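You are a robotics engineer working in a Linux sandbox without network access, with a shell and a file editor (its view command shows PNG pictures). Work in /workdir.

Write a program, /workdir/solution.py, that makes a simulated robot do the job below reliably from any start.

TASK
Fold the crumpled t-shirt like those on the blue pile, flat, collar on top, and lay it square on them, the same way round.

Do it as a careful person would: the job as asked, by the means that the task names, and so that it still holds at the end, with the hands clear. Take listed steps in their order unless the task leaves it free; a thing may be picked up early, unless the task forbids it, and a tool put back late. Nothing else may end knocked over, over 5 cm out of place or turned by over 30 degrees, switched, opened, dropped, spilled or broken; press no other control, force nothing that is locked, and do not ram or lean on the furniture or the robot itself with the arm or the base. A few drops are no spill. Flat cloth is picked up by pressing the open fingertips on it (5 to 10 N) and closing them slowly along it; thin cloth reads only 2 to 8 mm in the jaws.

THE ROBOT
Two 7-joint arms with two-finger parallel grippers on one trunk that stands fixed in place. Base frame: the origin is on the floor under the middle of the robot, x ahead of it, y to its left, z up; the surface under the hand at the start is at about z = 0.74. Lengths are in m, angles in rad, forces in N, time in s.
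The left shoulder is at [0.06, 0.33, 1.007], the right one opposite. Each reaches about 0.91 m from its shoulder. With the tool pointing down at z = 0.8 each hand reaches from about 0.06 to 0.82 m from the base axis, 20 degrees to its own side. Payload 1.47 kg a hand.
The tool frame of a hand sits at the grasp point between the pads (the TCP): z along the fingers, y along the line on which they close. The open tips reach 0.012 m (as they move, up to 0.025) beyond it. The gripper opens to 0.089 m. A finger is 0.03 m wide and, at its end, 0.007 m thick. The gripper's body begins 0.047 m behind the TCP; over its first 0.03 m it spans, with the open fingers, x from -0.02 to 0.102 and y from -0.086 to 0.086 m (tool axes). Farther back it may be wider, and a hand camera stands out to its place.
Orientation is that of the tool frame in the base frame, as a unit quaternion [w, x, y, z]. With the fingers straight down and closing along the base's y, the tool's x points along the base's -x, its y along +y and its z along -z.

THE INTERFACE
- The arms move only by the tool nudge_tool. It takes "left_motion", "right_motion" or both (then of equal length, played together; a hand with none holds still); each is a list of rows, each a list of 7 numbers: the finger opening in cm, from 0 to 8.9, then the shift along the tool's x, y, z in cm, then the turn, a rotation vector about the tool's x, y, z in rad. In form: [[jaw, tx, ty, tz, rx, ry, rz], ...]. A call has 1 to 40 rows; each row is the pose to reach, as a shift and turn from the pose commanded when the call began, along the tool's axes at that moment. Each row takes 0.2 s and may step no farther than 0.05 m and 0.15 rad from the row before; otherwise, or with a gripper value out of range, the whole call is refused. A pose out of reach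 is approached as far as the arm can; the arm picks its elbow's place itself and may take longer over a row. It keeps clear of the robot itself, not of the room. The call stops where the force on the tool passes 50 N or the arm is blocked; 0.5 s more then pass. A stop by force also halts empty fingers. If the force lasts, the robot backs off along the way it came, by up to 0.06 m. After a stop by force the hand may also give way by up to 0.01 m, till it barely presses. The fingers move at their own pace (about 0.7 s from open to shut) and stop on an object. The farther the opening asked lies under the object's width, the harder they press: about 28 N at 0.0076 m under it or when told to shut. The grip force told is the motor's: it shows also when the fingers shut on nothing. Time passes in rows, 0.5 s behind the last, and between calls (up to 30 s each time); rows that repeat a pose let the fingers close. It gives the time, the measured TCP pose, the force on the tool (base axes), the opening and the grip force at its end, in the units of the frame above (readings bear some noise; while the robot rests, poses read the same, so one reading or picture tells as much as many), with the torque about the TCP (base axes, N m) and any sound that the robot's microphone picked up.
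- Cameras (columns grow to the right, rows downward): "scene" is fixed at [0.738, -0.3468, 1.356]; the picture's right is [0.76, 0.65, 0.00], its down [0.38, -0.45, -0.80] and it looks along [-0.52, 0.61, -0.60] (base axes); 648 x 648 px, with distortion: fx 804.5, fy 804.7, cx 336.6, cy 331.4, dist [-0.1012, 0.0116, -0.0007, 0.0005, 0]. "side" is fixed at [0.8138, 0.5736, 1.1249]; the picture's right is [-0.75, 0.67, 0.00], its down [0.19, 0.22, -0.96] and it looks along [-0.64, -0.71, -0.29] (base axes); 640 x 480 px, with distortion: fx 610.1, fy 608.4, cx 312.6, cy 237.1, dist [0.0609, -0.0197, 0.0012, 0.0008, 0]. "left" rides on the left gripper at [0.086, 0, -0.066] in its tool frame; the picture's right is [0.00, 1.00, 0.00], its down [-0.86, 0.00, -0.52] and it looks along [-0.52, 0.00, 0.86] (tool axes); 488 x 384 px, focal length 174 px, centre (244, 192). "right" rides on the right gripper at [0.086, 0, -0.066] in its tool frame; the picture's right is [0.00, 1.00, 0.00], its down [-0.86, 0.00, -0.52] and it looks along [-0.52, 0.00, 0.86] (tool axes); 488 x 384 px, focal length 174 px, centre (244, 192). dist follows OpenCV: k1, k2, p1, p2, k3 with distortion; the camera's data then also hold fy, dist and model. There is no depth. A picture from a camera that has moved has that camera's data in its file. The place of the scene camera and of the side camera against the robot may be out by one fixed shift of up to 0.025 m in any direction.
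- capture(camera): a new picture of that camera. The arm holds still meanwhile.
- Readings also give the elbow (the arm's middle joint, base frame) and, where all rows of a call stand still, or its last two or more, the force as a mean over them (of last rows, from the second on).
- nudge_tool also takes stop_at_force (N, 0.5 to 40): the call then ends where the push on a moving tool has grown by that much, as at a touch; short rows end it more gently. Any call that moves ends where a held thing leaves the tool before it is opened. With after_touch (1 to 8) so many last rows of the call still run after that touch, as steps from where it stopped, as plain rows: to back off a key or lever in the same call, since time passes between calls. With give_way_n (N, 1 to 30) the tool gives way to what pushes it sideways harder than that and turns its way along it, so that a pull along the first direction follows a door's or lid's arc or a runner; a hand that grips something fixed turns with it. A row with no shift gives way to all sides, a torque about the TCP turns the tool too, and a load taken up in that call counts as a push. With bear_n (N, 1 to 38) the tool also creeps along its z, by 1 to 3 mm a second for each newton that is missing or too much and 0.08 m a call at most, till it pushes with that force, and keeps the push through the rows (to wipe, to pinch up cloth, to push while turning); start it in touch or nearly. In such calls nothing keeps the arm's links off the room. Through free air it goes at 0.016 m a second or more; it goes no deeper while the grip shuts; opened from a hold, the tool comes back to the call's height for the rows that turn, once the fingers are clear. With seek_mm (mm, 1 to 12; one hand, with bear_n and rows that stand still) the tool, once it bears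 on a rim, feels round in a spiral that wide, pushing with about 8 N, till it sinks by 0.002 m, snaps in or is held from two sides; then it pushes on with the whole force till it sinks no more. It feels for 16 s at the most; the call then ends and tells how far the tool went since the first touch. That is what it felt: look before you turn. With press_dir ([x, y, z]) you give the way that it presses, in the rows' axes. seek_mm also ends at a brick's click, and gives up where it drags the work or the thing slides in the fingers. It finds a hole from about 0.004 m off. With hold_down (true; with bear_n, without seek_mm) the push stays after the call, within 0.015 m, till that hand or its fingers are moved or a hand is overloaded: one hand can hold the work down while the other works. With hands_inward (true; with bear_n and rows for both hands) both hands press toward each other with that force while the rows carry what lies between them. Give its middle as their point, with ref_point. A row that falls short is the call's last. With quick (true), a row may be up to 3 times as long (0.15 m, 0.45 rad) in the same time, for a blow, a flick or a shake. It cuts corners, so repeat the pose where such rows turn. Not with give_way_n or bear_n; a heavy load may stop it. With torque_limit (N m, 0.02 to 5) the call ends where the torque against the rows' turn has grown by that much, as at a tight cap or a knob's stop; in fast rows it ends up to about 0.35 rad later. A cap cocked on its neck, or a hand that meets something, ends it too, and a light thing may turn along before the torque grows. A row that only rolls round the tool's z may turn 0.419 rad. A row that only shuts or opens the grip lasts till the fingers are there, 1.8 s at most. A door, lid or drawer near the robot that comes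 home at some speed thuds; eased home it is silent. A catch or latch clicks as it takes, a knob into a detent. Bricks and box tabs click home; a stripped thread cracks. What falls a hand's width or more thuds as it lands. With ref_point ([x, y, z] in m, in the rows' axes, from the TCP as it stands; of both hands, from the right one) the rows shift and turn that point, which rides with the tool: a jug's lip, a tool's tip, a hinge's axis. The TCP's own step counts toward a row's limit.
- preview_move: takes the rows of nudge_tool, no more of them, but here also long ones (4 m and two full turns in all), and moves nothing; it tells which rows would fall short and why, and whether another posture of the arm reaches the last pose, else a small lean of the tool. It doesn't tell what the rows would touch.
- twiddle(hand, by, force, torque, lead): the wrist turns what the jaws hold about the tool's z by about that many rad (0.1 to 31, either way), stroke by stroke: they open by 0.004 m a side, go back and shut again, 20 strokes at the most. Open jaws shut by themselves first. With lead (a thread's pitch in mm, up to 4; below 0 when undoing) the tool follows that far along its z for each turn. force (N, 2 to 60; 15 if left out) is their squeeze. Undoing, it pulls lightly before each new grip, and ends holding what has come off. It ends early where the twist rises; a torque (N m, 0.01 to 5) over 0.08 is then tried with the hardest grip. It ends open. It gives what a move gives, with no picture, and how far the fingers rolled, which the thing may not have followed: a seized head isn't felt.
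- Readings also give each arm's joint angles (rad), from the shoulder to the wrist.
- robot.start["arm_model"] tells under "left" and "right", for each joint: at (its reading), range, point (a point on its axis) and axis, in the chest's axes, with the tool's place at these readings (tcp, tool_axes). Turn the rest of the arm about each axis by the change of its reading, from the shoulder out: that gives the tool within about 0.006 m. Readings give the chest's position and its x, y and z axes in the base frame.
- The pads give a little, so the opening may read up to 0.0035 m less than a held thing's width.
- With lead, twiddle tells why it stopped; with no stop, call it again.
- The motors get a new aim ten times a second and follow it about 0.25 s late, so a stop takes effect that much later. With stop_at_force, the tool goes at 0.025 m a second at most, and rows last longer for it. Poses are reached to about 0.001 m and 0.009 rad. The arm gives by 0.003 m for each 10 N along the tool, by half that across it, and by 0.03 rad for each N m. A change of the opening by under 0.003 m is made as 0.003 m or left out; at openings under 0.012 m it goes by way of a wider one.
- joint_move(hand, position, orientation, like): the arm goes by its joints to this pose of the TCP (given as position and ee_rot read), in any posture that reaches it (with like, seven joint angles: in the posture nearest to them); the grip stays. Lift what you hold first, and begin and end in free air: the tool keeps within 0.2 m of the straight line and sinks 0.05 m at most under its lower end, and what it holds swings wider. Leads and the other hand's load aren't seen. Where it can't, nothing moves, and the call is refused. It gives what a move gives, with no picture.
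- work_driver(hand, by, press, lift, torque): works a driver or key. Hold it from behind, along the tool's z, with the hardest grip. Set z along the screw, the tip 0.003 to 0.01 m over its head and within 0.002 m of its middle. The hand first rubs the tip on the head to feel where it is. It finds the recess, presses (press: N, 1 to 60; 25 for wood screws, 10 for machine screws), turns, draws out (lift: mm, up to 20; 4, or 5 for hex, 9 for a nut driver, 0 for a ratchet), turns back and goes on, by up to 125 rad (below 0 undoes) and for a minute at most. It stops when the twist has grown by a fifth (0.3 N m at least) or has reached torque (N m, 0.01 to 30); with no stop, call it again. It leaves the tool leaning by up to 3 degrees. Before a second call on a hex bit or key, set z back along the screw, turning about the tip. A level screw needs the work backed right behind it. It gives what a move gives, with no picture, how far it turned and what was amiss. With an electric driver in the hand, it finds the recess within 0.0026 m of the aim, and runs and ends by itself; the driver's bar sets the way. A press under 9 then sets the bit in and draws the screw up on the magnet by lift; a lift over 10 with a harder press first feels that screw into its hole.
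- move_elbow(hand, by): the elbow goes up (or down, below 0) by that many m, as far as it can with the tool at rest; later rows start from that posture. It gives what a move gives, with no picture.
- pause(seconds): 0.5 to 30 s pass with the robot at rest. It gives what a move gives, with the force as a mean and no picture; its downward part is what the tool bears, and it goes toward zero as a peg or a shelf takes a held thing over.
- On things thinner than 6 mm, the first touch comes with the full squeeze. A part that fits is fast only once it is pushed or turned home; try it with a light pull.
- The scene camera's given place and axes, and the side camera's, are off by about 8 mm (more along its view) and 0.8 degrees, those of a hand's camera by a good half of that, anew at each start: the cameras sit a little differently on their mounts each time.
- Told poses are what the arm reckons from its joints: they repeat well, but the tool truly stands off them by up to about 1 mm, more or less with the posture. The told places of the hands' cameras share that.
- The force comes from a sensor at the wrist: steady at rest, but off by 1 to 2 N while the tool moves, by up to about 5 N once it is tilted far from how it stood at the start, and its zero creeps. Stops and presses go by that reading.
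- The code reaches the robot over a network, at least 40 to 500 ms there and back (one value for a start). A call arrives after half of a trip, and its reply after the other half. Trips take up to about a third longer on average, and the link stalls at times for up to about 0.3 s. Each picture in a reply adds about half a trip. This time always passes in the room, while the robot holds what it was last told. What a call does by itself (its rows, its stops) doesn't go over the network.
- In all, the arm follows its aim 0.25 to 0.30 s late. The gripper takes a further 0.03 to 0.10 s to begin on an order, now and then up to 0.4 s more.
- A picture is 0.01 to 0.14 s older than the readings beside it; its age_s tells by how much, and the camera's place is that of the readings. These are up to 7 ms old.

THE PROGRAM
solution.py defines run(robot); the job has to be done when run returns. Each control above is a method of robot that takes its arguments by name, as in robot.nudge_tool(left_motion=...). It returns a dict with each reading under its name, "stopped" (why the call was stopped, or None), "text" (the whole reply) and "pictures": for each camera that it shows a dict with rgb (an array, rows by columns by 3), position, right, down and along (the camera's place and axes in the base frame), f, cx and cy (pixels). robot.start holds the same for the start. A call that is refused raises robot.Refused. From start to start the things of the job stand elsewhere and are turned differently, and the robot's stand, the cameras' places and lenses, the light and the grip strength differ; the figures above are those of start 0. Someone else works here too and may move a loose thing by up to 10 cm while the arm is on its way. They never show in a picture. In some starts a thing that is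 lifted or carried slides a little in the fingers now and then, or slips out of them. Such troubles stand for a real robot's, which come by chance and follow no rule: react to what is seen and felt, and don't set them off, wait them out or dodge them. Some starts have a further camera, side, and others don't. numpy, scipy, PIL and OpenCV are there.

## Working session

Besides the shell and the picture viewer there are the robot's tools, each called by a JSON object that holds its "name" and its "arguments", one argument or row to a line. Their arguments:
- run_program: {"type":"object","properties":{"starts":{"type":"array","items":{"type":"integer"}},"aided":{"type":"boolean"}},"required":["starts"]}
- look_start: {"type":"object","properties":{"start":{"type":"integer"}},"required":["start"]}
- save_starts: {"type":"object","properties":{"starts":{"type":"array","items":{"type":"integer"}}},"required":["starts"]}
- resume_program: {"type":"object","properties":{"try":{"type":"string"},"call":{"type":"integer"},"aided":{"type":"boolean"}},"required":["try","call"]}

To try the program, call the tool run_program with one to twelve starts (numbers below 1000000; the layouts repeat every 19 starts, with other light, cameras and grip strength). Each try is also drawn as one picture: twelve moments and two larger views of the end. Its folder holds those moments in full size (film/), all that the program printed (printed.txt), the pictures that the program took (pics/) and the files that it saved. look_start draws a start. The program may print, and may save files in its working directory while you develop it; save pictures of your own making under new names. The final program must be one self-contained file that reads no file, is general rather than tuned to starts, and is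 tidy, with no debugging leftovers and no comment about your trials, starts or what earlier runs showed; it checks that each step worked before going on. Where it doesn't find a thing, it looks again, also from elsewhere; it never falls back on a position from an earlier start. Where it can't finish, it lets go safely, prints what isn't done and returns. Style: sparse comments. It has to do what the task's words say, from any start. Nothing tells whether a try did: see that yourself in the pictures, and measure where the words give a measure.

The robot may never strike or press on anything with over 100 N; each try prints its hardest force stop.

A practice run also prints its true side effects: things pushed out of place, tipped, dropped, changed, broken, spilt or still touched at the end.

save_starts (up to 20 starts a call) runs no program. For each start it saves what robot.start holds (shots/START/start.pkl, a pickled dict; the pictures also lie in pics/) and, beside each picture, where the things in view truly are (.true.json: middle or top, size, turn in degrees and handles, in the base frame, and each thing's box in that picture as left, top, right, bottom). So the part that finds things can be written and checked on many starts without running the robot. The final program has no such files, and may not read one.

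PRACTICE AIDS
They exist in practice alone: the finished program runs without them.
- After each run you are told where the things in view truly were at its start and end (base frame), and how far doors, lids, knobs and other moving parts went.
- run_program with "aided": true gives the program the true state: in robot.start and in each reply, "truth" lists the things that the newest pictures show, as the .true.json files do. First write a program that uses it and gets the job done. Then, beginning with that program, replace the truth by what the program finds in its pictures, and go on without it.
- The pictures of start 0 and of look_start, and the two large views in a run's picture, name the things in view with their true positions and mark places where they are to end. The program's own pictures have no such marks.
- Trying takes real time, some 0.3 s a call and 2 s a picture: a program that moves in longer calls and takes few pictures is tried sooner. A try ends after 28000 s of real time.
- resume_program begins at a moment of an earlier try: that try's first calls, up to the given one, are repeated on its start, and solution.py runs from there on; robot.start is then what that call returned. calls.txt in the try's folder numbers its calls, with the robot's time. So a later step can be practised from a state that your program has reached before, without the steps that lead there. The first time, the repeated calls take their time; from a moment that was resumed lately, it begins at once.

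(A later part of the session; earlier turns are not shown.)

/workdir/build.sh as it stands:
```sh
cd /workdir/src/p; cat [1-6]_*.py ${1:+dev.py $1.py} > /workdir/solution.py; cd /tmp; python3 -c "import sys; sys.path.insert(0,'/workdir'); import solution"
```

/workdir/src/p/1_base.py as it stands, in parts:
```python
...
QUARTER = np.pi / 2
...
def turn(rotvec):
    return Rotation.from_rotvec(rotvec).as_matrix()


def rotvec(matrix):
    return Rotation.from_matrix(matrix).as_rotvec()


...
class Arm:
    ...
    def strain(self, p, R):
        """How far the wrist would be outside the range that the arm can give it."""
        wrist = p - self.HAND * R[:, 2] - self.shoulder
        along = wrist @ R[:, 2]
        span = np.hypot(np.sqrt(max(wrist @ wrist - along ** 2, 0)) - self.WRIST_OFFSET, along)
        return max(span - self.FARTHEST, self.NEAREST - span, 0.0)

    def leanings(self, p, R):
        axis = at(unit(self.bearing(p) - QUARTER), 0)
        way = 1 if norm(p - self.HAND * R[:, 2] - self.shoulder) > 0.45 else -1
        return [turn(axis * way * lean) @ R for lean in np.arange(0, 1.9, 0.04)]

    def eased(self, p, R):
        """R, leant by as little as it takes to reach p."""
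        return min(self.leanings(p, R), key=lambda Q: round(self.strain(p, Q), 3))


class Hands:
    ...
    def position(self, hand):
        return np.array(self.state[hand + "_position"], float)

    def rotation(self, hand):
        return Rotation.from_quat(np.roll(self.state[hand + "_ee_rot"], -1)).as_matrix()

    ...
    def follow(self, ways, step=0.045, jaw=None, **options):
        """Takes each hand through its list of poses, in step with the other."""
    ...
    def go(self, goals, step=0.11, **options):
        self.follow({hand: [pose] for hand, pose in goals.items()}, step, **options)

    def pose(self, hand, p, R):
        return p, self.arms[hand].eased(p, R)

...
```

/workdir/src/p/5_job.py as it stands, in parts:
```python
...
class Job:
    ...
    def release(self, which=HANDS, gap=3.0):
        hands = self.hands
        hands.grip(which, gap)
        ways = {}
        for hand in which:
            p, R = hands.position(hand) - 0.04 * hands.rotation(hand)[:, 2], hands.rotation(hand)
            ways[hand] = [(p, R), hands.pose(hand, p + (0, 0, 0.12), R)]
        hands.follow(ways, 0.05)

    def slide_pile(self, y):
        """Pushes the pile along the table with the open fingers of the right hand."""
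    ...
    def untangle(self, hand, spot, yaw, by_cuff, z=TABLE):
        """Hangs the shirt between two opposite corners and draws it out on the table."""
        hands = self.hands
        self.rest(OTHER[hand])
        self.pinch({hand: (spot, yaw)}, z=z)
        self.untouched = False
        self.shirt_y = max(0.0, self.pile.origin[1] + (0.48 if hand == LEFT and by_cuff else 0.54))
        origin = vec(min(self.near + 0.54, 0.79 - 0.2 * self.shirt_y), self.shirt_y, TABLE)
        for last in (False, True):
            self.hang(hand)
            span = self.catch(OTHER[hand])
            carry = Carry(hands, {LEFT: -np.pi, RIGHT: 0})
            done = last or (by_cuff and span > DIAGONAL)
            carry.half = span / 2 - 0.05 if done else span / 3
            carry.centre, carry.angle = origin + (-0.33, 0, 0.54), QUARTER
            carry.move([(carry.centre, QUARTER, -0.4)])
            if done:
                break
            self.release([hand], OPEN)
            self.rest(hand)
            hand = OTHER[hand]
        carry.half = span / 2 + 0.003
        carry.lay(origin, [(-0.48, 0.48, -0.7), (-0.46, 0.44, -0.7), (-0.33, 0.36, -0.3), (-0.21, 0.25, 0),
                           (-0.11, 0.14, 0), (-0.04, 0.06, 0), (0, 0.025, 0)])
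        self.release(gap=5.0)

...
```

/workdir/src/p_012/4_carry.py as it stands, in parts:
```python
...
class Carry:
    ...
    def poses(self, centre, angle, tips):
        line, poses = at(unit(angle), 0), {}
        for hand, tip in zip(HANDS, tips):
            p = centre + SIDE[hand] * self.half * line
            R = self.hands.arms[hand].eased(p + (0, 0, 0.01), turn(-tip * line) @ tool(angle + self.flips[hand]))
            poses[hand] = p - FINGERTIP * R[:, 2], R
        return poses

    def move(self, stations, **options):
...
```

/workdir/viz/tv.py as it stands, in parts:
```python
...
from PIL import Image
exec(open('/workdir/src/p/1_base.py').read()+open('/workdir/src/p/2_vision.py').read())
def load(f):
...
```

```bash
cd /workdir/src/p; cat > /workdir/sub.py <<'E'
def sub(f,a,b):
    f='/workdir/src/p/'+f
    s=open(f).read(); assert s.count(a)==1,(f,a,s.count(a)); open(f,'w').write(s.replace(a,b))
E
PYTHONPATH=/workdir python3 - <<'E'
from sub import sub
sub('1_base.py','''        self.follow({hand: [pose] for hand, pose in goals.items()}, step, **options)
''','''        ways = {}
        for hand, (p, R) in goals.items():
            p0, R0 = self.position(hand), self.rotation(hand)
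            ways[hand] = [self.pose(hand, p0 + u * (p - p0), R0 @ turn(u * rotvec(R0.T @ R)))
                          for u in np.arange(1, 8) / 8] + [(p, R)]
        self.follow(ways, step, **options)
''')
sub('1_base.py','''        return min(self.leanings(p, R), key''','''        return R if self.strain(p, R) < 0.0005 else min(self.leanings(p, R), key''')
sub('5_job.py','''            carry.half = span / 2 - 0.05 if done else span / 3
            carry.centre, carry.angle = origin + (-0.33, 0, 0.54), QUARTER
            carry.move([(carry.centre, QUARTER, -0.4)])''','''            carry.half = span / 2 - 0.05 if done else span / 3
            carry.centre, carry.angle = origin + (-0.33, 0, 0.54), QUARTER
            hands.go(carry.poses(carry.centre, QUARTER, (0, 0)), 0.045)''')
sub('5_job.py','[(-0.48, 0.48, -0.7), (-0.46, 0.44, -0.7), (-0.33, 0.36, -0.3),','[(-0.48, 0.48, -0.4), (-0.46, 0.44, -0.4), (-0.33, 0.36, -0.2),')
E
cd /workdir; sh build.sh e6; cat > dry/all.sh <<'E'
cd /tmp; (python3 /workdir/dry/fake.py 17 2 16 9 0 2>&1 | cut -c1-200 > /tmp/o1 &  python3 /workdir/dry/fake.py 1 4 5 6 14 2>&1 | cut -c1-200 > /tmp/o2; wait); cat /tmp/o1 /tmp/o2 | awk '!($3=="arms" && $5>0.13)'
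E
sh dry/all.sh
```

```text
== 17 [ 0.4  -0.02] time 246 calls 129
   62 untangle:825<run:1017 drift left 1.226 [0.38, 0.63, 1.3] [1.2, -0.4, -1.2, 1.1, -0.6, 2.0, -2.0]
   63 lay:533<untangle:832 drift left 2.066 [0.71, 0.68, 0.78] [2.1, -1.3, -2.1, 1.1, -1.2, 1.0, -1.6]
   64 release:691<untangle:834 drift left 2.066 [0.71, 0.68, 0.78] [2.1, -1.3, -2.1, 1.1, -1.2, 1.0, -1.6]
   65 release:696<untangle:834 drift left 2.029 [0.7, 0.68, 0.82] [2.1, -1.2, -2.0, 1.2, -1.2, 1.1, -1.6]
== 2 [ 0.4  -0.52] time 199 calls 103
   37 lay:533<untangle:832 drift right 1.291 [0.54, -0.36, 0.97] [1.2, 0.1, -1.3, 2.0, 0.1, 1.1, -1.7]
== 16 [ 0.4  -0.67] time 200 calls 103
== 9 [ 0.45 -0.77] time 203 calls 105
== 0 [ 0.55 -0.37] time 284 calls 151
   60 release:696<untangle:828 short left 0.012 [0.43, 0.41, 1.44] [-0.3, 0.3, -0.5, -0.0, 0.6, 2.3, -1.8]
   98 release:696<untangle:828 short left 0.012 [0.43, 0.41, 1.44] [-0.3, 0.3, -0.5, -0.0, 0.6, 2.3, -1.8]
   136 release:696<untangle:828 short left 0.012 [0.43, 0.41, 1.44] [-0.3, 0.3, -0.5, -0.0, 0.6, 2.3, -1.8]
== 1 [ 0.45 -0.27] time 237 calls 124
   57 untangle:825<run:1017 drift left 1.402 [0.42, 0.52, 1.3] [1.3, -0.3, -1.4, 1.0, -0.3, 2.1, -1.8]
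   58 lay:533<untangle:832 drift left 2.231 [0.75, 0.58, 0.78] [2.3, -1.2, -2.2, 1.1, -1.0, 1.0, -1.5]
   59 release:691<untangle:834 drift left 2.231 [0.75, 0.58, 0.78] [2.3, -1.2, -2.2, 1.1, -1.0, 1.0, -1.5]
   60 release:696<untangle:834 drift left 2.196 [0.74, 0.57, 0.82] [2.3, -1.1, -2.2, 1.1, -1.0, 1.1, -1.5]
== 4 [ 0.55 -0.57] time 198 calls 103
== 5 [ 0.55 -0.27] time 288 calls 152
   61 release:696<untangle:828 short left 0.016 [0.4, 0.51, 1.44] [-0.5, 0.3, -0.5, -0.0, 0.5, 2.2, -2.1]
   99 release:696<untangle:828 short left 0.016 [0.4, 0.51, 1.44] [-0.6, 0.3, -0.7, -0.0, 0.8, 2.2, -2.1]
   137 release:696<untangle:828 short left 0.016 [0.4, 0.51, 1.44] [-0.6, 0.3, -0.7, -0.0, 0.8, 2.2, -2.1]
== 6 [ 0.5  -0.62] time 199 calls 103
== 14 [ 0.5  -0.67] time 200 calls 103
```

```bash
cd /workdir; python3 -c "print([l+19*(48+k) for k,l in enumerate([17,0,16,9,1,4,14,5,2,6,7,18])])"
```

```text
[929, 931, 966, 978, 989, 1011, 1040, 1050, 1066, 1089, 1109, 1139]
```

{"name": "run_program", "arguments": {
  "starts": [929,931,966,978,989,1011,1040,1050,1066,1089,1109,1139],
  "aided": true
}}

```text
start 929: the program ran to its end; ended at 154 s after 76 calls; force stops 0; side effects: shirt pile was pushed out of place; shirt pile was pushed out of place; picture: runs/013_start929/film.png
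truly, at the start (base frame, m): blue t-shirt middle [0.349, 0.5, 0.787], its own corners (two of the hem, then the upper outer ends) [[0.401, 0.433, 0.741], [0.403, 0.485, 0.741], [0.369, 0.623, 0.741], [0.443, 0.536, 0.741]], the middle of its top edge [0.37, 0.499, 0.838], 12% lying open; folded blue t-shirt middle [0.404, -0.024, 0.769], turned -89.0 degrees; folded blue t-shirt middle [0.421, -0.019, 0.749], turned -91.0 degrees
truly, at the end (base frame, m): blue t-shirt middle [0.438, 0.162, 0.771], its own corners (two of the hem, then the upper outer ends) [[0.526, 0.198, 0.747], [0.526, 0.125, 0.747], [0.473, 0.27, 0.758], [0.319, 0.029, 0.741]], the middle of its top edge [0.355, 0.189, 0.742], 18% lying open; folded blue t-shirt middle [0.407, -0.214, 0.769], turned -89.0 degrees

start 931: the program ran to its end; ended at 251 s after 99 calls; force stops 0; side effects: none; picture: runs/013_start931/film.png
truly, at the start (base frame, m): blue t-shirt middle [0.582, 0.138, 0.787], its own corners (two of the hem, then the upper outer ends) [[0.658, 0.099, 0.741], [0.637, 0.147, 0.741], [0.549, 0.258, 0.741], [0.653, 0.21, 0.741]], the middle of its top edge [0.602, 0.146, 0.838], 12% lying open; folded blue t-shirt middle [0.554, -0.374, 0.769], turned -89.0 degrees
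truly, at the end (base frame, m): blue t-shirt middle [0.45, -0.386, 0.749], its own corners (two of the hem, then the upper outer ends) [[0.357, -0.247, 0.556], [0.322, -0.406, 0.496], [0.585, -0.361, 0.803], [0.592, -0.396, 0.786]], the middle of its top edge [0.668, -0.336, 0.781], 28% lying open; folded blue t-shirt middle [0.572, -0.334, 0.749], turned -91.0 degrees; folded blue t-shirt middle [0.546, -0.371, 0.769], turned -96.0 degrees

start 966: the program ran to its end; ended at 260 s after 105 calls; force stops 0; side effects: shirt pile was pushed out of place; shirt pile was pushed out of place; picture: runs/013_start966/film.png
truly, at the start (base frame, m): blue t-shirt middle [0.448, -0.16, 0.787], its own corners (two of the hem, then the upper outer ends) [[0.512, -0.216, 0.741], [0.504, -0.165, 0.741], [0.445, -0.035, 0.741], [0.534, -0.107, 0.741]], the middle of its top edge [0.469, -0.157, 0.838], 12% lying open; folded blue t-shirt middle [0.404, -0.674, 0.769], turned -89.0 degrees; folded blue t-shirt middle [0.421, -0.669, 0.749], turned -91.0 degrees
truly, at the end (base frame, m): blue t-shirt middle [0.381, -0.579, 0.778], its own corners (two of the hem, then the upper outer ends) [[0.444, -0.593, 0.765], [0.519, -0.646, 0.767], [0.425, -0.582, 0.796], [0.45, -0.597, 0.779]], the middle of its top edge [0.582, -0.584, 0.771], 24% lying open; folded blue t-shirt middle [0.431, -0.518, 0.75], turned -82.0 degrees
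truly, parts that move: brown kit box lid flap turns from 90 (shut) to 0 (open) degrees: 0 at the start, 0 to 0 on the way, 0 at the end

start 978: the program ran to its end; ended at 238 s after 105 calls; force stops 0; side effects: shirt pile was pushed out of place; shirt pile was pushed out of place; picture: runs/013_start978/film.png
truly, at the start (base frame, m): blue t-shirt middle [0.436, -0.358, 0.787], its own corners (two of the hem, then the upper outer ends) [[0.517, -0.383, 0.741], [0.489, -0.34, 0.741], [0.383, -0.245, 0.741], [0.494, -0.275, 0.741]], the middle of its top edge [0.454, -0.347, 0.838], 12% lying open; folded blue t-shirt middle [0.454, -0.774, 0.769], turned -89.0 degrees; folded blue t-shirt middle [0.471, -0.769, 0.749], turned -91.0 degrees
truly, at the end (base frame, m): blue t-shirt middle [0.386, -0.653, 0.772], its own corners (two of the hem, then the upper outer ends) [[0.311, -0.725, 0.76], [0.234, -0.554, 0.745], [0.466, -0.646, 0.791], [0.512, -0.701, 0.761]], the middle of its top edge [0.638, -0.673, 0.761], 30% lying open; folded blue t-shirt middle [0.475, -0.613, 0.75], turned -83.0 degrees

start 989: the program ran to its end; ended at 319 s after 154 calls; force stops 0; side effects: shirt pile was pushed out of place; picture: runs/013_start989/film.png
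truly, at the start (base frame, m): blue t-shirt middle [0.472, 0.232, 0.787], its own corners (two of the hem, then the upper outer ends) [[0.555, 0.217, 0.741], [0.522, 0.257, 0.741], [0.405, 0.338, 0.741], [0.519, 0.322, 0.741]], the middle of its top edge [0.488, 0.245, 0.838], 12% lying open; folded blue t-shirt middle [0.454, -0.274, 0.769], turned -89.0 degrees; folded blue t-shirt middle [0.471, -0.269, 0.749], turned -91.0 degrees
truly, at the end (base frame, m): blue t-shirt middle [0.597, 0.298, 0.747], its own corners (two of the hem, then the upper outer ends) [[0.408, 0.218, 0.753], [0.738, -0.101, 0.742], [0.298, 0.178, 0.747], [0.745, 0.652, 0.76]], the middle of its top edge [0.483, 0.516, 0.742], 59% lying open; folded blue t-shirt middle [0.458, -0.124, 0.769], turned -90.0 degrees; folded blue t-shirt middle [0.474, -0.152, 0.749], turned -91.0 degrees

start 1011: the program ran to its end; ended at 243 s after 103 calls; force stops 0; side effects: shirt pile tipped; shirt pile on the floor; lab shirt on the floor; shirt pile was pushed out of place; shirt pile was pushed out of place; picture: runs/013_start1011/film.png
truly, at the start (base frame, m): blue t-shirt middle [0.593, -0.148, 0.787], its own corners (two of the hem, then the upper outer ends) [[0.649, -0.212, 0.741], [0.648, -0.16, 0.741], [0.607, -0.024, 0.741], [0.685, -0.107, 0.741]], the middle of its top edge [0.614, -0.148, 0.838], 12% lying open; folded blue t-shirt middle [0.554, -0.574, 0.769], turned -89.0 degrees; folded blue t-shirt middle [0.571, -0.569, 0.749], turned -91.0 degrees
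truly, at the end (base frame, m): blue t-shirt middle [-0.026, -0.451, 0.015], its own corners (two of the hem, then the upper outer ends) [[0.125, -0.396, 0.039], [0.043, -0.316, 0.044], [-0.13, -0.474, 0.014], [-0.078, -0.581, 0.01]], the middle of its top edge [-0.127, -0.671, 0.002], 32% lying open; folded blue t-shirt middle [0.56, -0.474, 0.749], turned -94.0 degrees

start 1040: the program ran to its end; ended at 259 s after 103 calls; force stops 0; side effects: shirt pile was pushed out of place; shirt pile was pushed out of place; picture: runs/013_start1040/film.png
truly, at the start (base frame, m): blue t-shirt middle [0.516, -0.257, 0.787], its own corners (two of the hem, then the upper outer ends) [[0.589, -0.3, 0.741], [0.572, -0.252, 0.741], [0.491, -0.134, 0.741], [0.591, -0.189, 0.741]], the middle of its top edge [0.536, -0.25, 0.838], 12% lying open; folded blue t-shirt middle [0.504, -0.674, 0.769], turned -89.0 degrees; folded blue t-shirt middle [0.521, -0.669, 0.749], turned -91.0 degrees
truly, at the end (base frame, m): blue t-shirt middle [0.449, -0.569, 0.774], its own corners (two of the hem, then the upper outer ends) [[0.408, -0.664, 0.761], [0.346, -0.521, 0.766], [0.515, -0.568, 0.796], [0.569, -0.582, 0.767]], the middle of its top edge [0.691, -0.58, 0.761], 29% lying open; folded blue t-shirt middle [0.529, -0.519, 0.75], turned -83.0 degrees

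start 1050: the program ran to its end; ended at 221 s after 101 calls; force stops 0; side effects: none; picture: runs/013_start1050/film.png
truly, at the start (base frame, m): blue t-shirt middle [0.592, 0.223, 0.787], its own corners (two of the hem, then the upper outer ends) [[0.675, 0.208, 0.741], [0.642, 0.248, 0.741], [0.526, 0.329, 0.741], [0.639, 0.313, 0.741]], the middle of its top edge [0.608, 0.236, 0.838], 12% lying open; folded blue t-shirt middle [0.554, -0.274, 0.769], turned -89.0 degrees; folded blue t-shirt middle [0.571, -0.269, 0.749], turned -91.0 degrees
truly, at the end (base frame, m): blue t-shirt middle [0.546, -0.292, 0.792], its own corners (two of the hem, then the upper outer ends) [[0.644, -0.337, 0.783], [0.65, -0.421, 0.775], [0.573, -0.252, 0.801], [0.653, -0.294, 0.78]], the middle of its top edge [0.74, -0.31, 0.781], 29% lying open; folded blue t-shirt middle [0.559, -0.268, 0.769], turned -91.0 degrees; folded blue t-shirt middle [0.575, -0.243, 0.749], turned -92.0 degrees

start 1066: the program ran to its end; ended at 306 s after 138 calls; force stops 1, the hardest at 50 N; side effects: shirt pile was pushed out of place; shirt pile was pushed out of place; picture: runs/013_start1066/film.png
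truly, at the start (base frame, m): blue t-shirt middle [0.397, -0.071, 0.787], its own corners (two of the hem, then the upper outer ends) [[0.468, -0.117, 0.741], [0.453, -0.068, 0.741], [0.377, 0.052, 0.741], [0.475, -0.007, 0.741]], the middle of its top edge [0.417, -0.065, 0.838], 12% lying open
truly, at the end (base frame, m): blue t-shirt middle [0.374, 0.322, 0.751], its own corners (two of the hem, then the upper outer ends) [[0.473, 0.551, 0.751], [0.483, 0.163, 0.749], [0.396, 0.081, 0.742], [0.456, 0.557, 0.753]], the middle of its top edge [0.565, 0.313, 0.742], 48% lying open; folded blue t-shirt middle [0.426, -0.317, 0.749], turned -90.0 degrees; folded blue t-shirt middle [0.407, -0.191, 0.769], turned -90.0 degrees

start 1089: the program ran to its end; ended at 307 s after 142 calls; force stops 0; side effects: none; picture: runs/013_start1089/film.png
truly, at the start (base frame, m): blue t-shirt middle [0.447, -0.18, 0.787], its own corners (two of the hem, then the upper outer ends) [[0.511, -0.236, 0.741], [0.503, -0.185, 0.741], [0.444, -0.055, 0.741], [0.533, -0.127, 0.741]], the middle of its top edge [0.468, -0.177, 0.838], 12% lying open
truly, at the end (base frame, m): blue t-shirt middle [0.668, 0.047, 0.753], its own corners (two of the hem, then the upper outer ends) [[0.634, -0.268, 0.742], [0.675, -0.27, 0.742], [0.544, 0.203, 0.752], [0.511, 0.195, 0.741]], the middle of its top edge [0.806, 0.336, 0.766], 41% lying open; folded blue t-shirt middle [0.504, -0.624, 0.769], turned -89.0 degrees; folded blue t-shirt middle [0.521, -0.619, 0.749], turned -91.0 degrees

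start 1109: the program ran to its end; ended at 348 s after 152 calls; force stops 0; side effects: shirt pile was pushed out of place; shirt pile was pushed out of place; picture: runs/013_start1109/film.png
truly, at the start (base frame, m): blue t-shirt middle [0.48, -0.046, 0.787], its own corners (two of the hem, then the upper outer ends) [[0.551, -0.093, 0.741], [0.536, -0.043, 0.741], [0.461, 0.078, 0.741], [0.558, 0.018, 0.741]], the middle of its top edge [0.5, -0.04, 0.838], 12% lying open
truly, at the end (base frame, m): blue t-shirt middle [0.622, 0.077, 0.754], its own corners (two of the hem, then the upper outer ends) [[0.435, -0.024, 0.783], [0.785, -0.306, 0.746], [0.37, -0.042, 0.767], [0.794, 0.429, 0.753]], the middle of its top edge [0.5, 0.287, 0.742], 55% lying open; folded blue t-shirt middle [0.478, -0.265, 0.749], turned -90.0 degrees; folded blue t-shirt middle [0.46, -0.135, 0.77], turned -90.0 degrees

start 1139: the program ran to its end; ended at 387 s after 146 calls; force stops 0; side effects: none; picture: runs/013_start1139/film.png
truly, at the start (base frame, m): blue t-shirt middle [0.462, -0.009, 0.787], its own corners (two of the hem, then the upper outer ends) [[0.507, -0.081, 0.741], [0.514, -0.03, 0.741], [0.496, 0.112, 0.741], [0.56, 0.017, 0.741]], the middle of its top edge [0.483, -0.012, 0.838], 12% lying open
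truly, at the end (base frame, m): blue t-shirt middle [0.665, 0.065, 0.758], its own corners (two of the hem, then the upper outer ends) [[0.596, 0.329, 0.744], [0.692, 0.401, 0.742], [0.468, 0.01, 0.743], [0.63, -0.04, 0.772]], the middle of its top edge [0.742, -0.153, 0.742], 42% lying open; folded blue t-shirt middle [0.504, -0.424, 0.769], turned -89.0 degrees; folded blue t-shirt middle [0.521, -0.419, 0.749], turned -91.0 degrees
```

```bash
cd /workdir; for d in runs/013_start*; do echo "== $d"; grep -n "variant\|SURVEY\|TROUBLE\|FAIL\|Trouble\|Missed\|Error\|ERR=\|REFUSED\|SKEW\|STOP" $d/log.txt | grep -v "tighten\|FAIL ^\|TROUBLE" | cut -c1-190; done
```

```text
== runs/013_start1011
1:variant 5 -0.03 (4.0, 6) 0.025
41:SURVEY 0.339 -0.992 [0.364, 0.284] [0.549, -0.574] 0.013 [-1.475, 1.886, -5.523, -2.227, 1.744, 1.44]
216:SKEW -0.118
== runs/013_start1040
1:variant 6 0 (5.0, 6) 0.025
41:SURVEY 0.269 -1.1 [0.363, 0.283] [0.501, -0.674] 0.018 [-2.597, 1.492, -0.641, -5.414, -0.423, 10.782]
215:SKEW -0.078
== runs/013_start1050
1:variant 7 -0.03 (5.0, 6) 0.025
37:SURVEY 0.33 -0.699 [0.365, 0.284] [0.55, -0.275] 0.016 [-1.129, 1.76, 4.748, -0.571, -3.5, -4.112]
212:SKEW -0.088
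== runs/013_start1066
1:variant 8 0 (4.0, 6) 0.015
41:SURVEY 0.172 -0.95 [0.363, 0.282] [0.401, -0.524] 0.021 [-3.198, -0.005, 0.951, -5.805, -3.349, 2.083]
77:#36 t=64.0 real=593 nudge15 untangle {} STOP stopped in row 15 (right hand): the held thing left the tool; the commanded pose is now the measured one
85:    raise Trouble(why)
86:<run_path>.Trouble: stopped in row 15 (right hand): the held thing left the tool; the commanded pose is now the measured one
314:#136 t=303.3 real=2710 nudge18 slide_pile<stack {} STOP stopped in row 16 (right hand): the force on the tool passed its limit at 50 N (the readings are from after th
319:    raise Trouble(why)
320:<run_path>.Trouble: stopped in row 16 (right hand): the force on the tool passed its limit at 50 N (the readings are from after the stop); the commanded pose is now the measured one
325:#138 t=306.0 real=2713 nudge4 release<put_down {} STOP stopped in row 2 (right hand): the held thing left the tool; the commanded pose is now the measured one
336:    raise Trouble(why)
337:<run_path>.Trouble: stopped in row 2 (right hand): the held thing left the tool; the commanded pose is now the measured one
== runs/013_start1089
1:variant 9 -0.03 (4.0, 6) 0.015
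41:SURVEY 0.274 -1.053 [0.362, 0.281] [0.502, -0.626] 0.011 [1.983, 0.276, 2.975, -2.512, -1.859, -2.995]
144:    raise Missed("a pinch caught no cloth")
145:<run_path>.Missed: a pinch caught no cloth
== runs/013_start1109
1:variant 10 0 (5.0, 6) 0.015
41:SURVEY 0.236 -0.897 [0.366, 0.285] [0.453, -0.474] 0.014 [2.742, -0.065, 0.165, -3.415, 4.373, 0.864]
173:#73 t=167.4 real=1272 nudge5 slide_pile<stack {} STOP stopped in row 3 (right hand): the held thing left the tool; the commanded pose is now the measured one
180:    raise Trouble(why)
181:<run_path>.Trouble: stopped in row 3 (right hand): the held thing left the tool; the commanded pose is now the measured one
== runs/013_start1139
1:variant 11 -0.03 (5.0, 6) 0.015
37:SURVEY 0.276 -0.848 [0.365, 0.285] [0.501, -0.426] 0.007 [-1.918, 2.755, 3.74, -4.911, 0.312, -2.005]
156:    raise Trouble("the shirt slipped from a hand")
157:<run_path>.Trouble: the shirt slipped from a hand
301:     left [0.438, 0.35, 1.338] ERR=0.122 F [-0.2, -0.1, 0.1] jaw 0.089 [0.2, 0.3, -0.5, 0.4, 0.2, 2.4, -1.7]
== runs/013_start929
1:variant 0 0 (4.0, 6) 0.015
37:SURVEY 0.244 -0.442 [0.367, 0.286] [0.4, -0.023] 0.021 [1.212, -1.302, 6.287, -5.608, 1.385, 4.955]
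46:#20 t=36.1 real=46 nudge5 slide_pile<make_room {} STOP stopped in row 3 (right hand): the held thing left the tool; the commanded pose is now the measured one
53:    raise Trouble(why)
54:<run_path>.Trouble: stopped in row 3 (right hand): the held thing left the tool; the commanded pose is now the measured one
74:#29 t=51.9 real=66 nudge5 slide_pile<make_room {} STOP stopped in row 3 (right hand): the held thing left the tool; the commanded pose is now the measured one
81:    raise Trouble(why)
82:<run_path>.Trouble: stopped in row 3 (right hand): the held thing left the tool; the commanded pose is now the measured one
108:REFUSED joint_move look_closely<loose_end it found no way there; nothing moved
110:     right [0.226, 0.298, 1.181] ERR=0.046 F [-0.3, -0.2, 0.6] jaw 0.089 [1.3, 0.3, 0.1, 1.2, -0.3, 1.2, 1.5]
174:#71 t=147.5 real=869 nudge10 hang<untangle {'quick': True} STOP stopped in row 8 (left hand): the held thing left the tool; the commanded pose is now the measured one
181:    raise Trouble(why)
182:<run_path>.Trouble: stopped in row 8 (left hand): the held thing left the tool; the commanded pose is now the measured one
== runs/013_start931
1:variant 1 -0.03 (4.0, 6) 0.015
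37:SURVEY 0.329 -0.796 [0.364, 0.283] [0.55, -0.374] 0.016 [0.431, 0.063, -4.513, -0.856, 2.735, 4.883]
212:SKEW -0.008
238:#99 t=250.6 real=1906 nudge5 slide_pile {} STOP stopped in row 3 (right hand): the held thing left the tool; the commanded pose is now the measured one
240:FAIL  * way, 0.18)]})
246:    raise Trouble(why)
247:<run_path>.Trouble: stopped in row 3 (right hand): the held thing left the tool; the commanded pose is now the measured one
== runs/013_start966
1:variant 2 0 (5.0, 6) 0.015
41:SURVEY 0.174 -1.097 [0.363, 0.281] [0.4, -0.673] 0.018 [-0.8, 0.59, -1.211, -4.982, -2.732, 6.047]
219:SKEW -0.065
== runs/013_start978
1:variant 3 -0.03 (5.0, 6) 0.015
45:SURVEY 0.225 -1.199 [0.363, 0.284] [0.45, -0.775] 0.012 [3.487, 3.386, 5.513, -7.019, -3.252, -4.819]
219:SKEW -0.057
== runs/013_start989
1:variant 4 0 (4.0, 6) 0.025
37:SURVEY 0.222 -0.702 [0.36, 0.281] [0.45, -0.275] 0.015 [1.827, -5.103, -2.597, -4.253, -2.708, 3.696]
169:#71 t=152.5 real=1306 nudge5 slide_pile<stack {} STOP stopped in row 3 (right hand): the held thing left the tool; the commanded pose is now the measured one
176:    raise Trouble(why)
177:<run_path>.Trouble: stopped in row 3 (right hand): the held thing left the tool; the commanded pose is now the measured one
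```

```bash
cd /workdir; python3 viz/tv.py 013 end auto 0 0.27 0.23 0.0014 4 0.79 viz/a.png
```

```text
(no output)
```

View /workdir/viz/a.png

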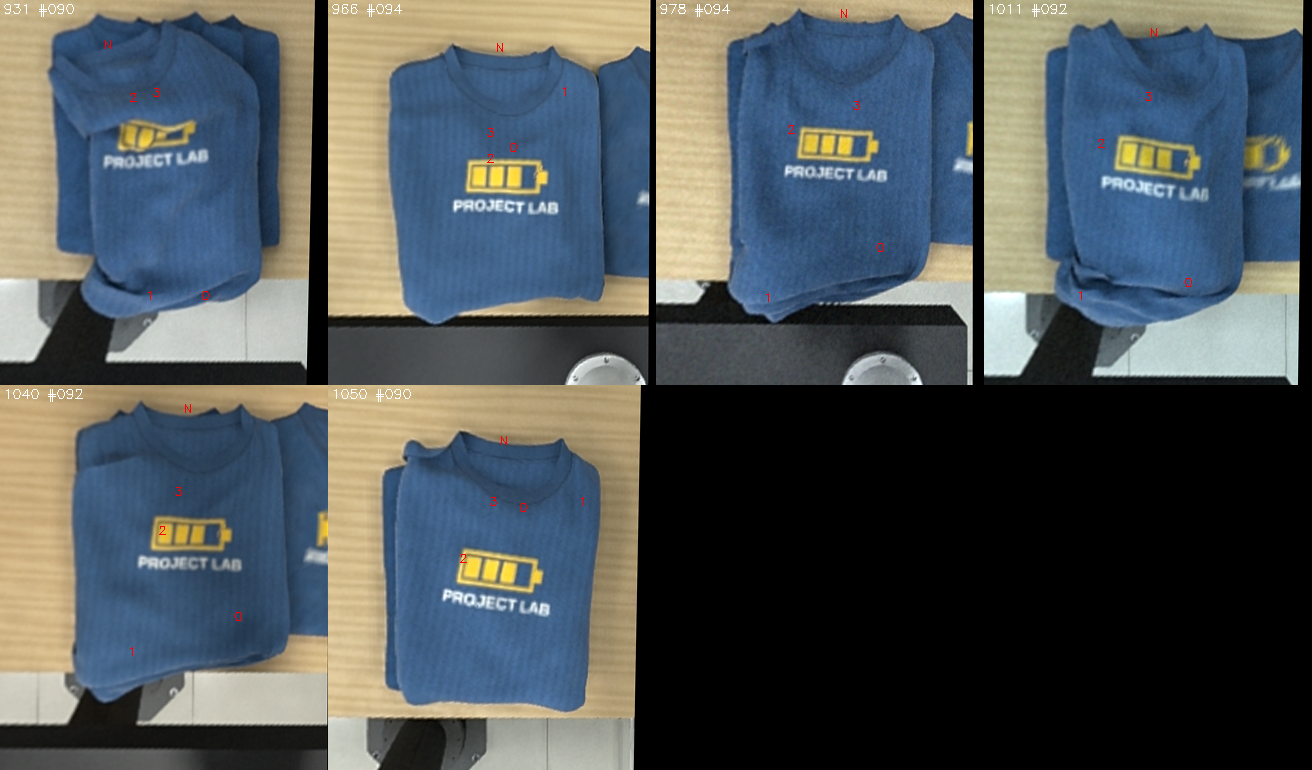

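```bash
cd /workdir; for s in 1066 1011 1050; do echo == $s; grep -A1 "slide_pile" runs/013_start$s/log.txt | grep -v "^--" | cut -c1-170; done; cat runs/013_start1066/printed.txt | tail -5; ls runs/013_start1066/film
```

```text
== 1066
#133 t=296.9 real=2699 joint0 slide_pile<stack {'hand': 'right'} 
     right [0.406, -0.713, 0.96]  F [0.2, 0.5, -0.2] jaw 0.03 [-0.8, 0.2, -0.0, 1.9, 0.0, 1.1, 0.7]
#134 t=298.3 real=2700 nudge4 slide_pile<stack {} 
     right [0.406, -0.712, 0.821]  F [0.1, 0.4, 0.0] jaw 0.089 [-0.9, 0.3, 0.0, 2.0, -0.0, 0.8, 0.7]
#135 t=299.7 real=2703 nudge4 slide_pile<stack {} 
     right [0.406, -0.678, 0.766]  F [0.0, 0.0, -0.4] jaw 0.089 [-0.8, 0.4, 0.0, 2.2, -0.0, 0.6, 0.8]
#136 t=303.3 real=2710 nudge18 slide_pile<stack {} STOP stopped in row 16 (right hand): the force on the tool passed its limit at 50 N (the readings are from after th
     right [0.408, -0.348, 0.771]  F [-0.4, 1.4, 3.2] jaw 0.09 [-0.3, 0.0, 0.2, 2.7, -0.0, 0.4, 1.5]
== 1011
#69 t=158.7 real=1161 joint0 slide_pile<stack {'hand': 'right'} 
     right [0.554, -0.762, 0.96]  F [0.0, 0.4, 0.1] jaw 0.03 [-0.7, 0.7, -0.0, 1.2, 0.0, 1.3, 0.8]
#70 t=161.1 real=1164 nudge4 slide_pile<stack {} 
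     right [0.552, -0.765, 0.82]  F [-0.2, 0.7, 0.1] jaw 0.089 [-0.7, 0.8, -0.0, 1.3, 0.0, 1.0, 0.8]
#71 t=163.4 real=1167 nudge4 slide_pile<stack {} 
     right [0.554, -0.729, 0.768]  F [-0.8, -0.9, 1.4] jaw 0.089 [-0.6, 0.8, -0.0, 1.5, 0.0, 0.9, 0.9]
#72 t=167.3 real=1179 nudge15 slide_pile<stack {} 
     right [0.555, -0.359, 0.771]  F [0.0, -3.6, 7.1] jaw 0.09 [-0.1, 0.4, 0.1, 2.1, -0.1, 0.6, 1.6]
#73 t=169.2 real=1188 nudge5 slide_pile<stack {} 
     right [0.554, -0.396, 0.936]  F [-0.2, 0.6, 0.1] jaw 0.089 [-0.2, 0.1, 0.1, 2.0, -0.0, 1.0, 1.4]
#97 t=229.1 real=1601 joint0 slide_pile {'hand': 'right'} 
     right [0.558, -0.012, 0.959]  F [0.0, 1.0, -0.1] jaw 0.03 [0.6, 0.6, 0.1, 1.3, -0.2, 1.5, -0.9]
#98 t=231.5 real=1603 nudge4 slide_pile {} 
     right [0.558, -0.012, 0.82]  F [-0.1, 0.7, -0.3] jaw 0.089 [0.6, 0.7, 0.0, 1.5, -0.2, 1.1, -0.8]
#99 t=233.1 real=1607 nudge4 slide_pile {} 
     right [0.557, -0.047, 0.767]  F [0.1, 0.7, -0.4] jaw 0.089 [0.6, 0.7, 0.0, 1.6, -0.3, 1.0, -0.8]
#100 t=236.9 real=1671 nudge15 slide_pile {} 
     right [0.56, -0.413, 0.772]  F [0.7, 4.4, 4.4] jaw 0.091 [0.1, 0.4, -0.2, 2.1, -0.3, 0.6, -1.4]
#101 t=238.7 real=1727 nudge5 slide_pile {} 
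     right [0.556, -0.374, 0.934]  F [-0.1, 0.6, -0.8] jaw 0.089 [0.1, 0.1, -0.1, 2.0, -0.3, 1.0, -1.4]
== 1050
#67 t=148.8 real=1282 joint0 slide_pile<stack {'hand': 'right'} 
     right [0.555, -0.466, 0.959]  F [-0.3, 0.6, 0.4] jaw 0.03 [-0.2, 0.2, -0.1, 1.9, 0.0, 1.1, 1.3]
#68 t=150.5 real=1285 nudge4 slide_pile<stack {} 
     right [0.555, -0.465, 0.82]  F [-0.2, 0.2, 0.3] jaw 0.088 [-0.2, 0.3, -0.1, 2.1, 0.0, 0.7, 1.3]
#69 t=152.1 real=1287 nudge4 slide_pile<stack {} 
     right [0.555, -0.43, 0.767]  F [-0.4, 0.0, 0.2] jaw 0.088 [-0.2, 0.4, -0.0, 2.1, 0.0, 0.6, 1.4]
#70 t=153.6 real=1294 nudge4 slide_pile<stack {} 
     right [0.557, -0.356, 0.772]  F [-0.9, -4.5, 7.5] jaw 0.089 [-0.1, 0.4, 0.0, 2.1, -0.0, 0.6, 1.5]
#71 t=155.3 real=1299 nudge5 slide_pile<stack {} 
     right [0.554, -0.391, 0.935]  F [0.0, 0.4, 0.4] jaw 0.088 [-0.1, 0.1, -0.0, 2.0, 0.0, 1.0, 1.4]
#95 t=210.0 real=1683 joint0 slide_pile {'hand': 'right'} 
     right [0.559, -0.007, 0.96]  F [-0.4, 0.2, 0.5] jaw 0.03 [0.6, 0.6, 0.1, 1.3, -0.2, 1.5, -0.9]
#96 t=211.7 real=1686 nudge4 slide_pile {} 
     right [0.559, -0.008, 0.819]  F [-0.4, 0.1, 0.4] jaw 0.089 [0.6, 0.7, 0.0, 1.5, -0.2, 1.1, -0.8]
#97 t=213.2 real=1690 nudge4 slide_pile {} 
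     right [0.559, -0.042, 0.766]  F [-0.5, 0.2, 0.6] jaw 0.089 [0.6, 0.7, 0.0, 1.6, -0.3, 1.0, -0.8]
#98 t=214.5 real=1710 nudge3 slide_pile {} 
     right [0.56, -0.11, 0.772]  F [-0.7, 5.9, 8.2] jaw 0.089 [0.5, 0.6, -0.0, 1.8, -0.3, 0.9, -0.9]
#99 t=216.2 real=1718 nudge5 slide_pile {} 
     right [0.559, -0.079, 0.933]  F [-0.5, 0.2, 0.2] jaw 0.089 [0.5, 0.4, 0.0, 1.5, -0.2, 1.3, -0.9]
00_0s.png
01_22s.png
02_40s.png
03_60s.png
04_80s.png
05_99s.png
06_127s.png
07_153s.png
08_185s.png
09_221s.png
10_267s.png
11_306s.png
```

View /workdir/runs/013_start1011/film.png

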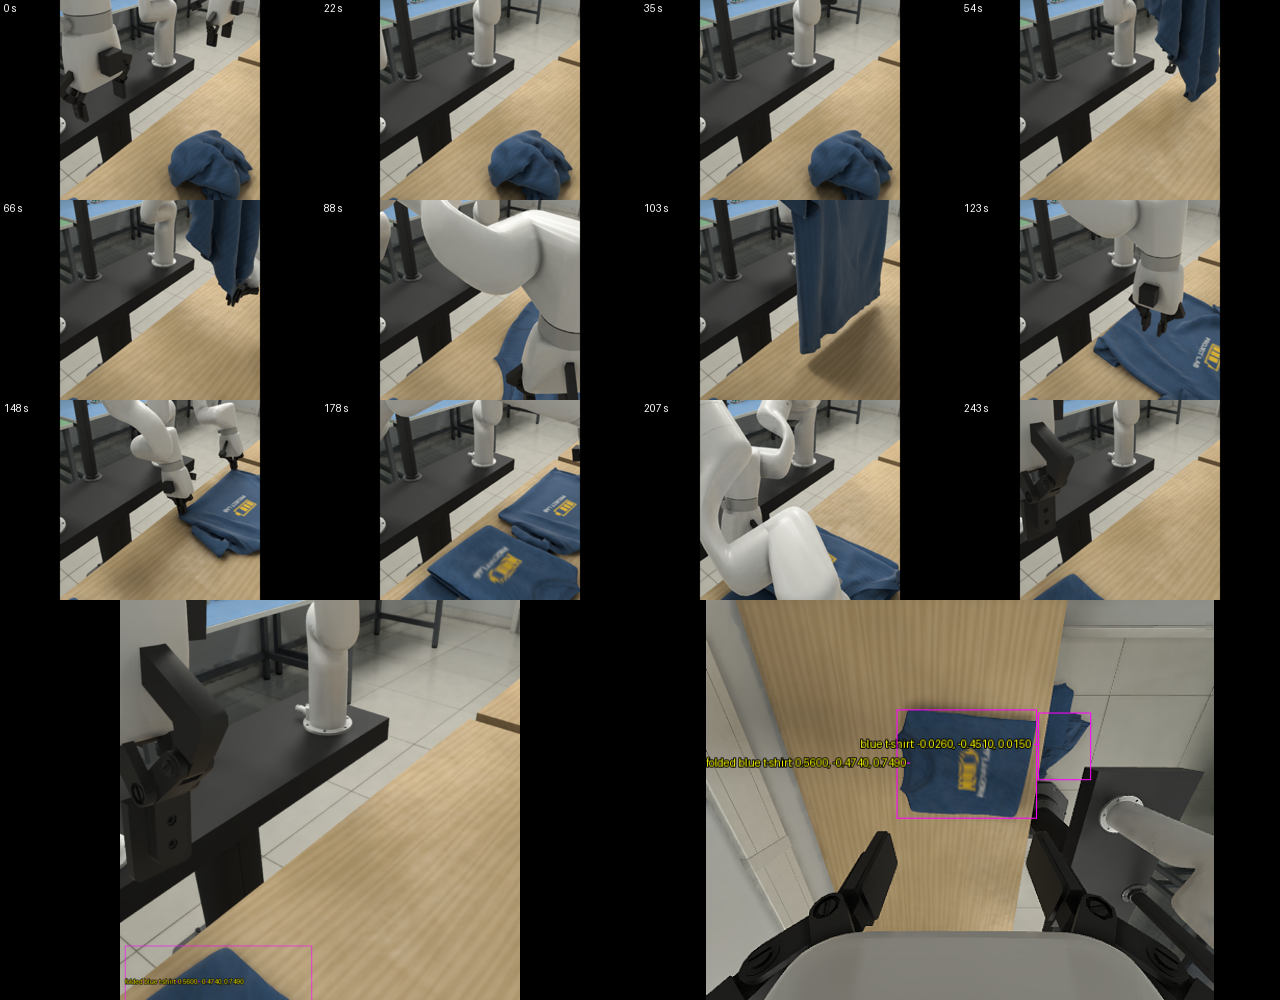

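```bash
cd /workdir; python3 viz/tv.py 013 flat auto 0 0.40 0.40 0.0024 4 0.745 viz/a.png; python3 viz/tv.py 013 half auto 0 0.28 0.36 0.0022 4 0.748 viz/b.png
```

```text
(no output)
```

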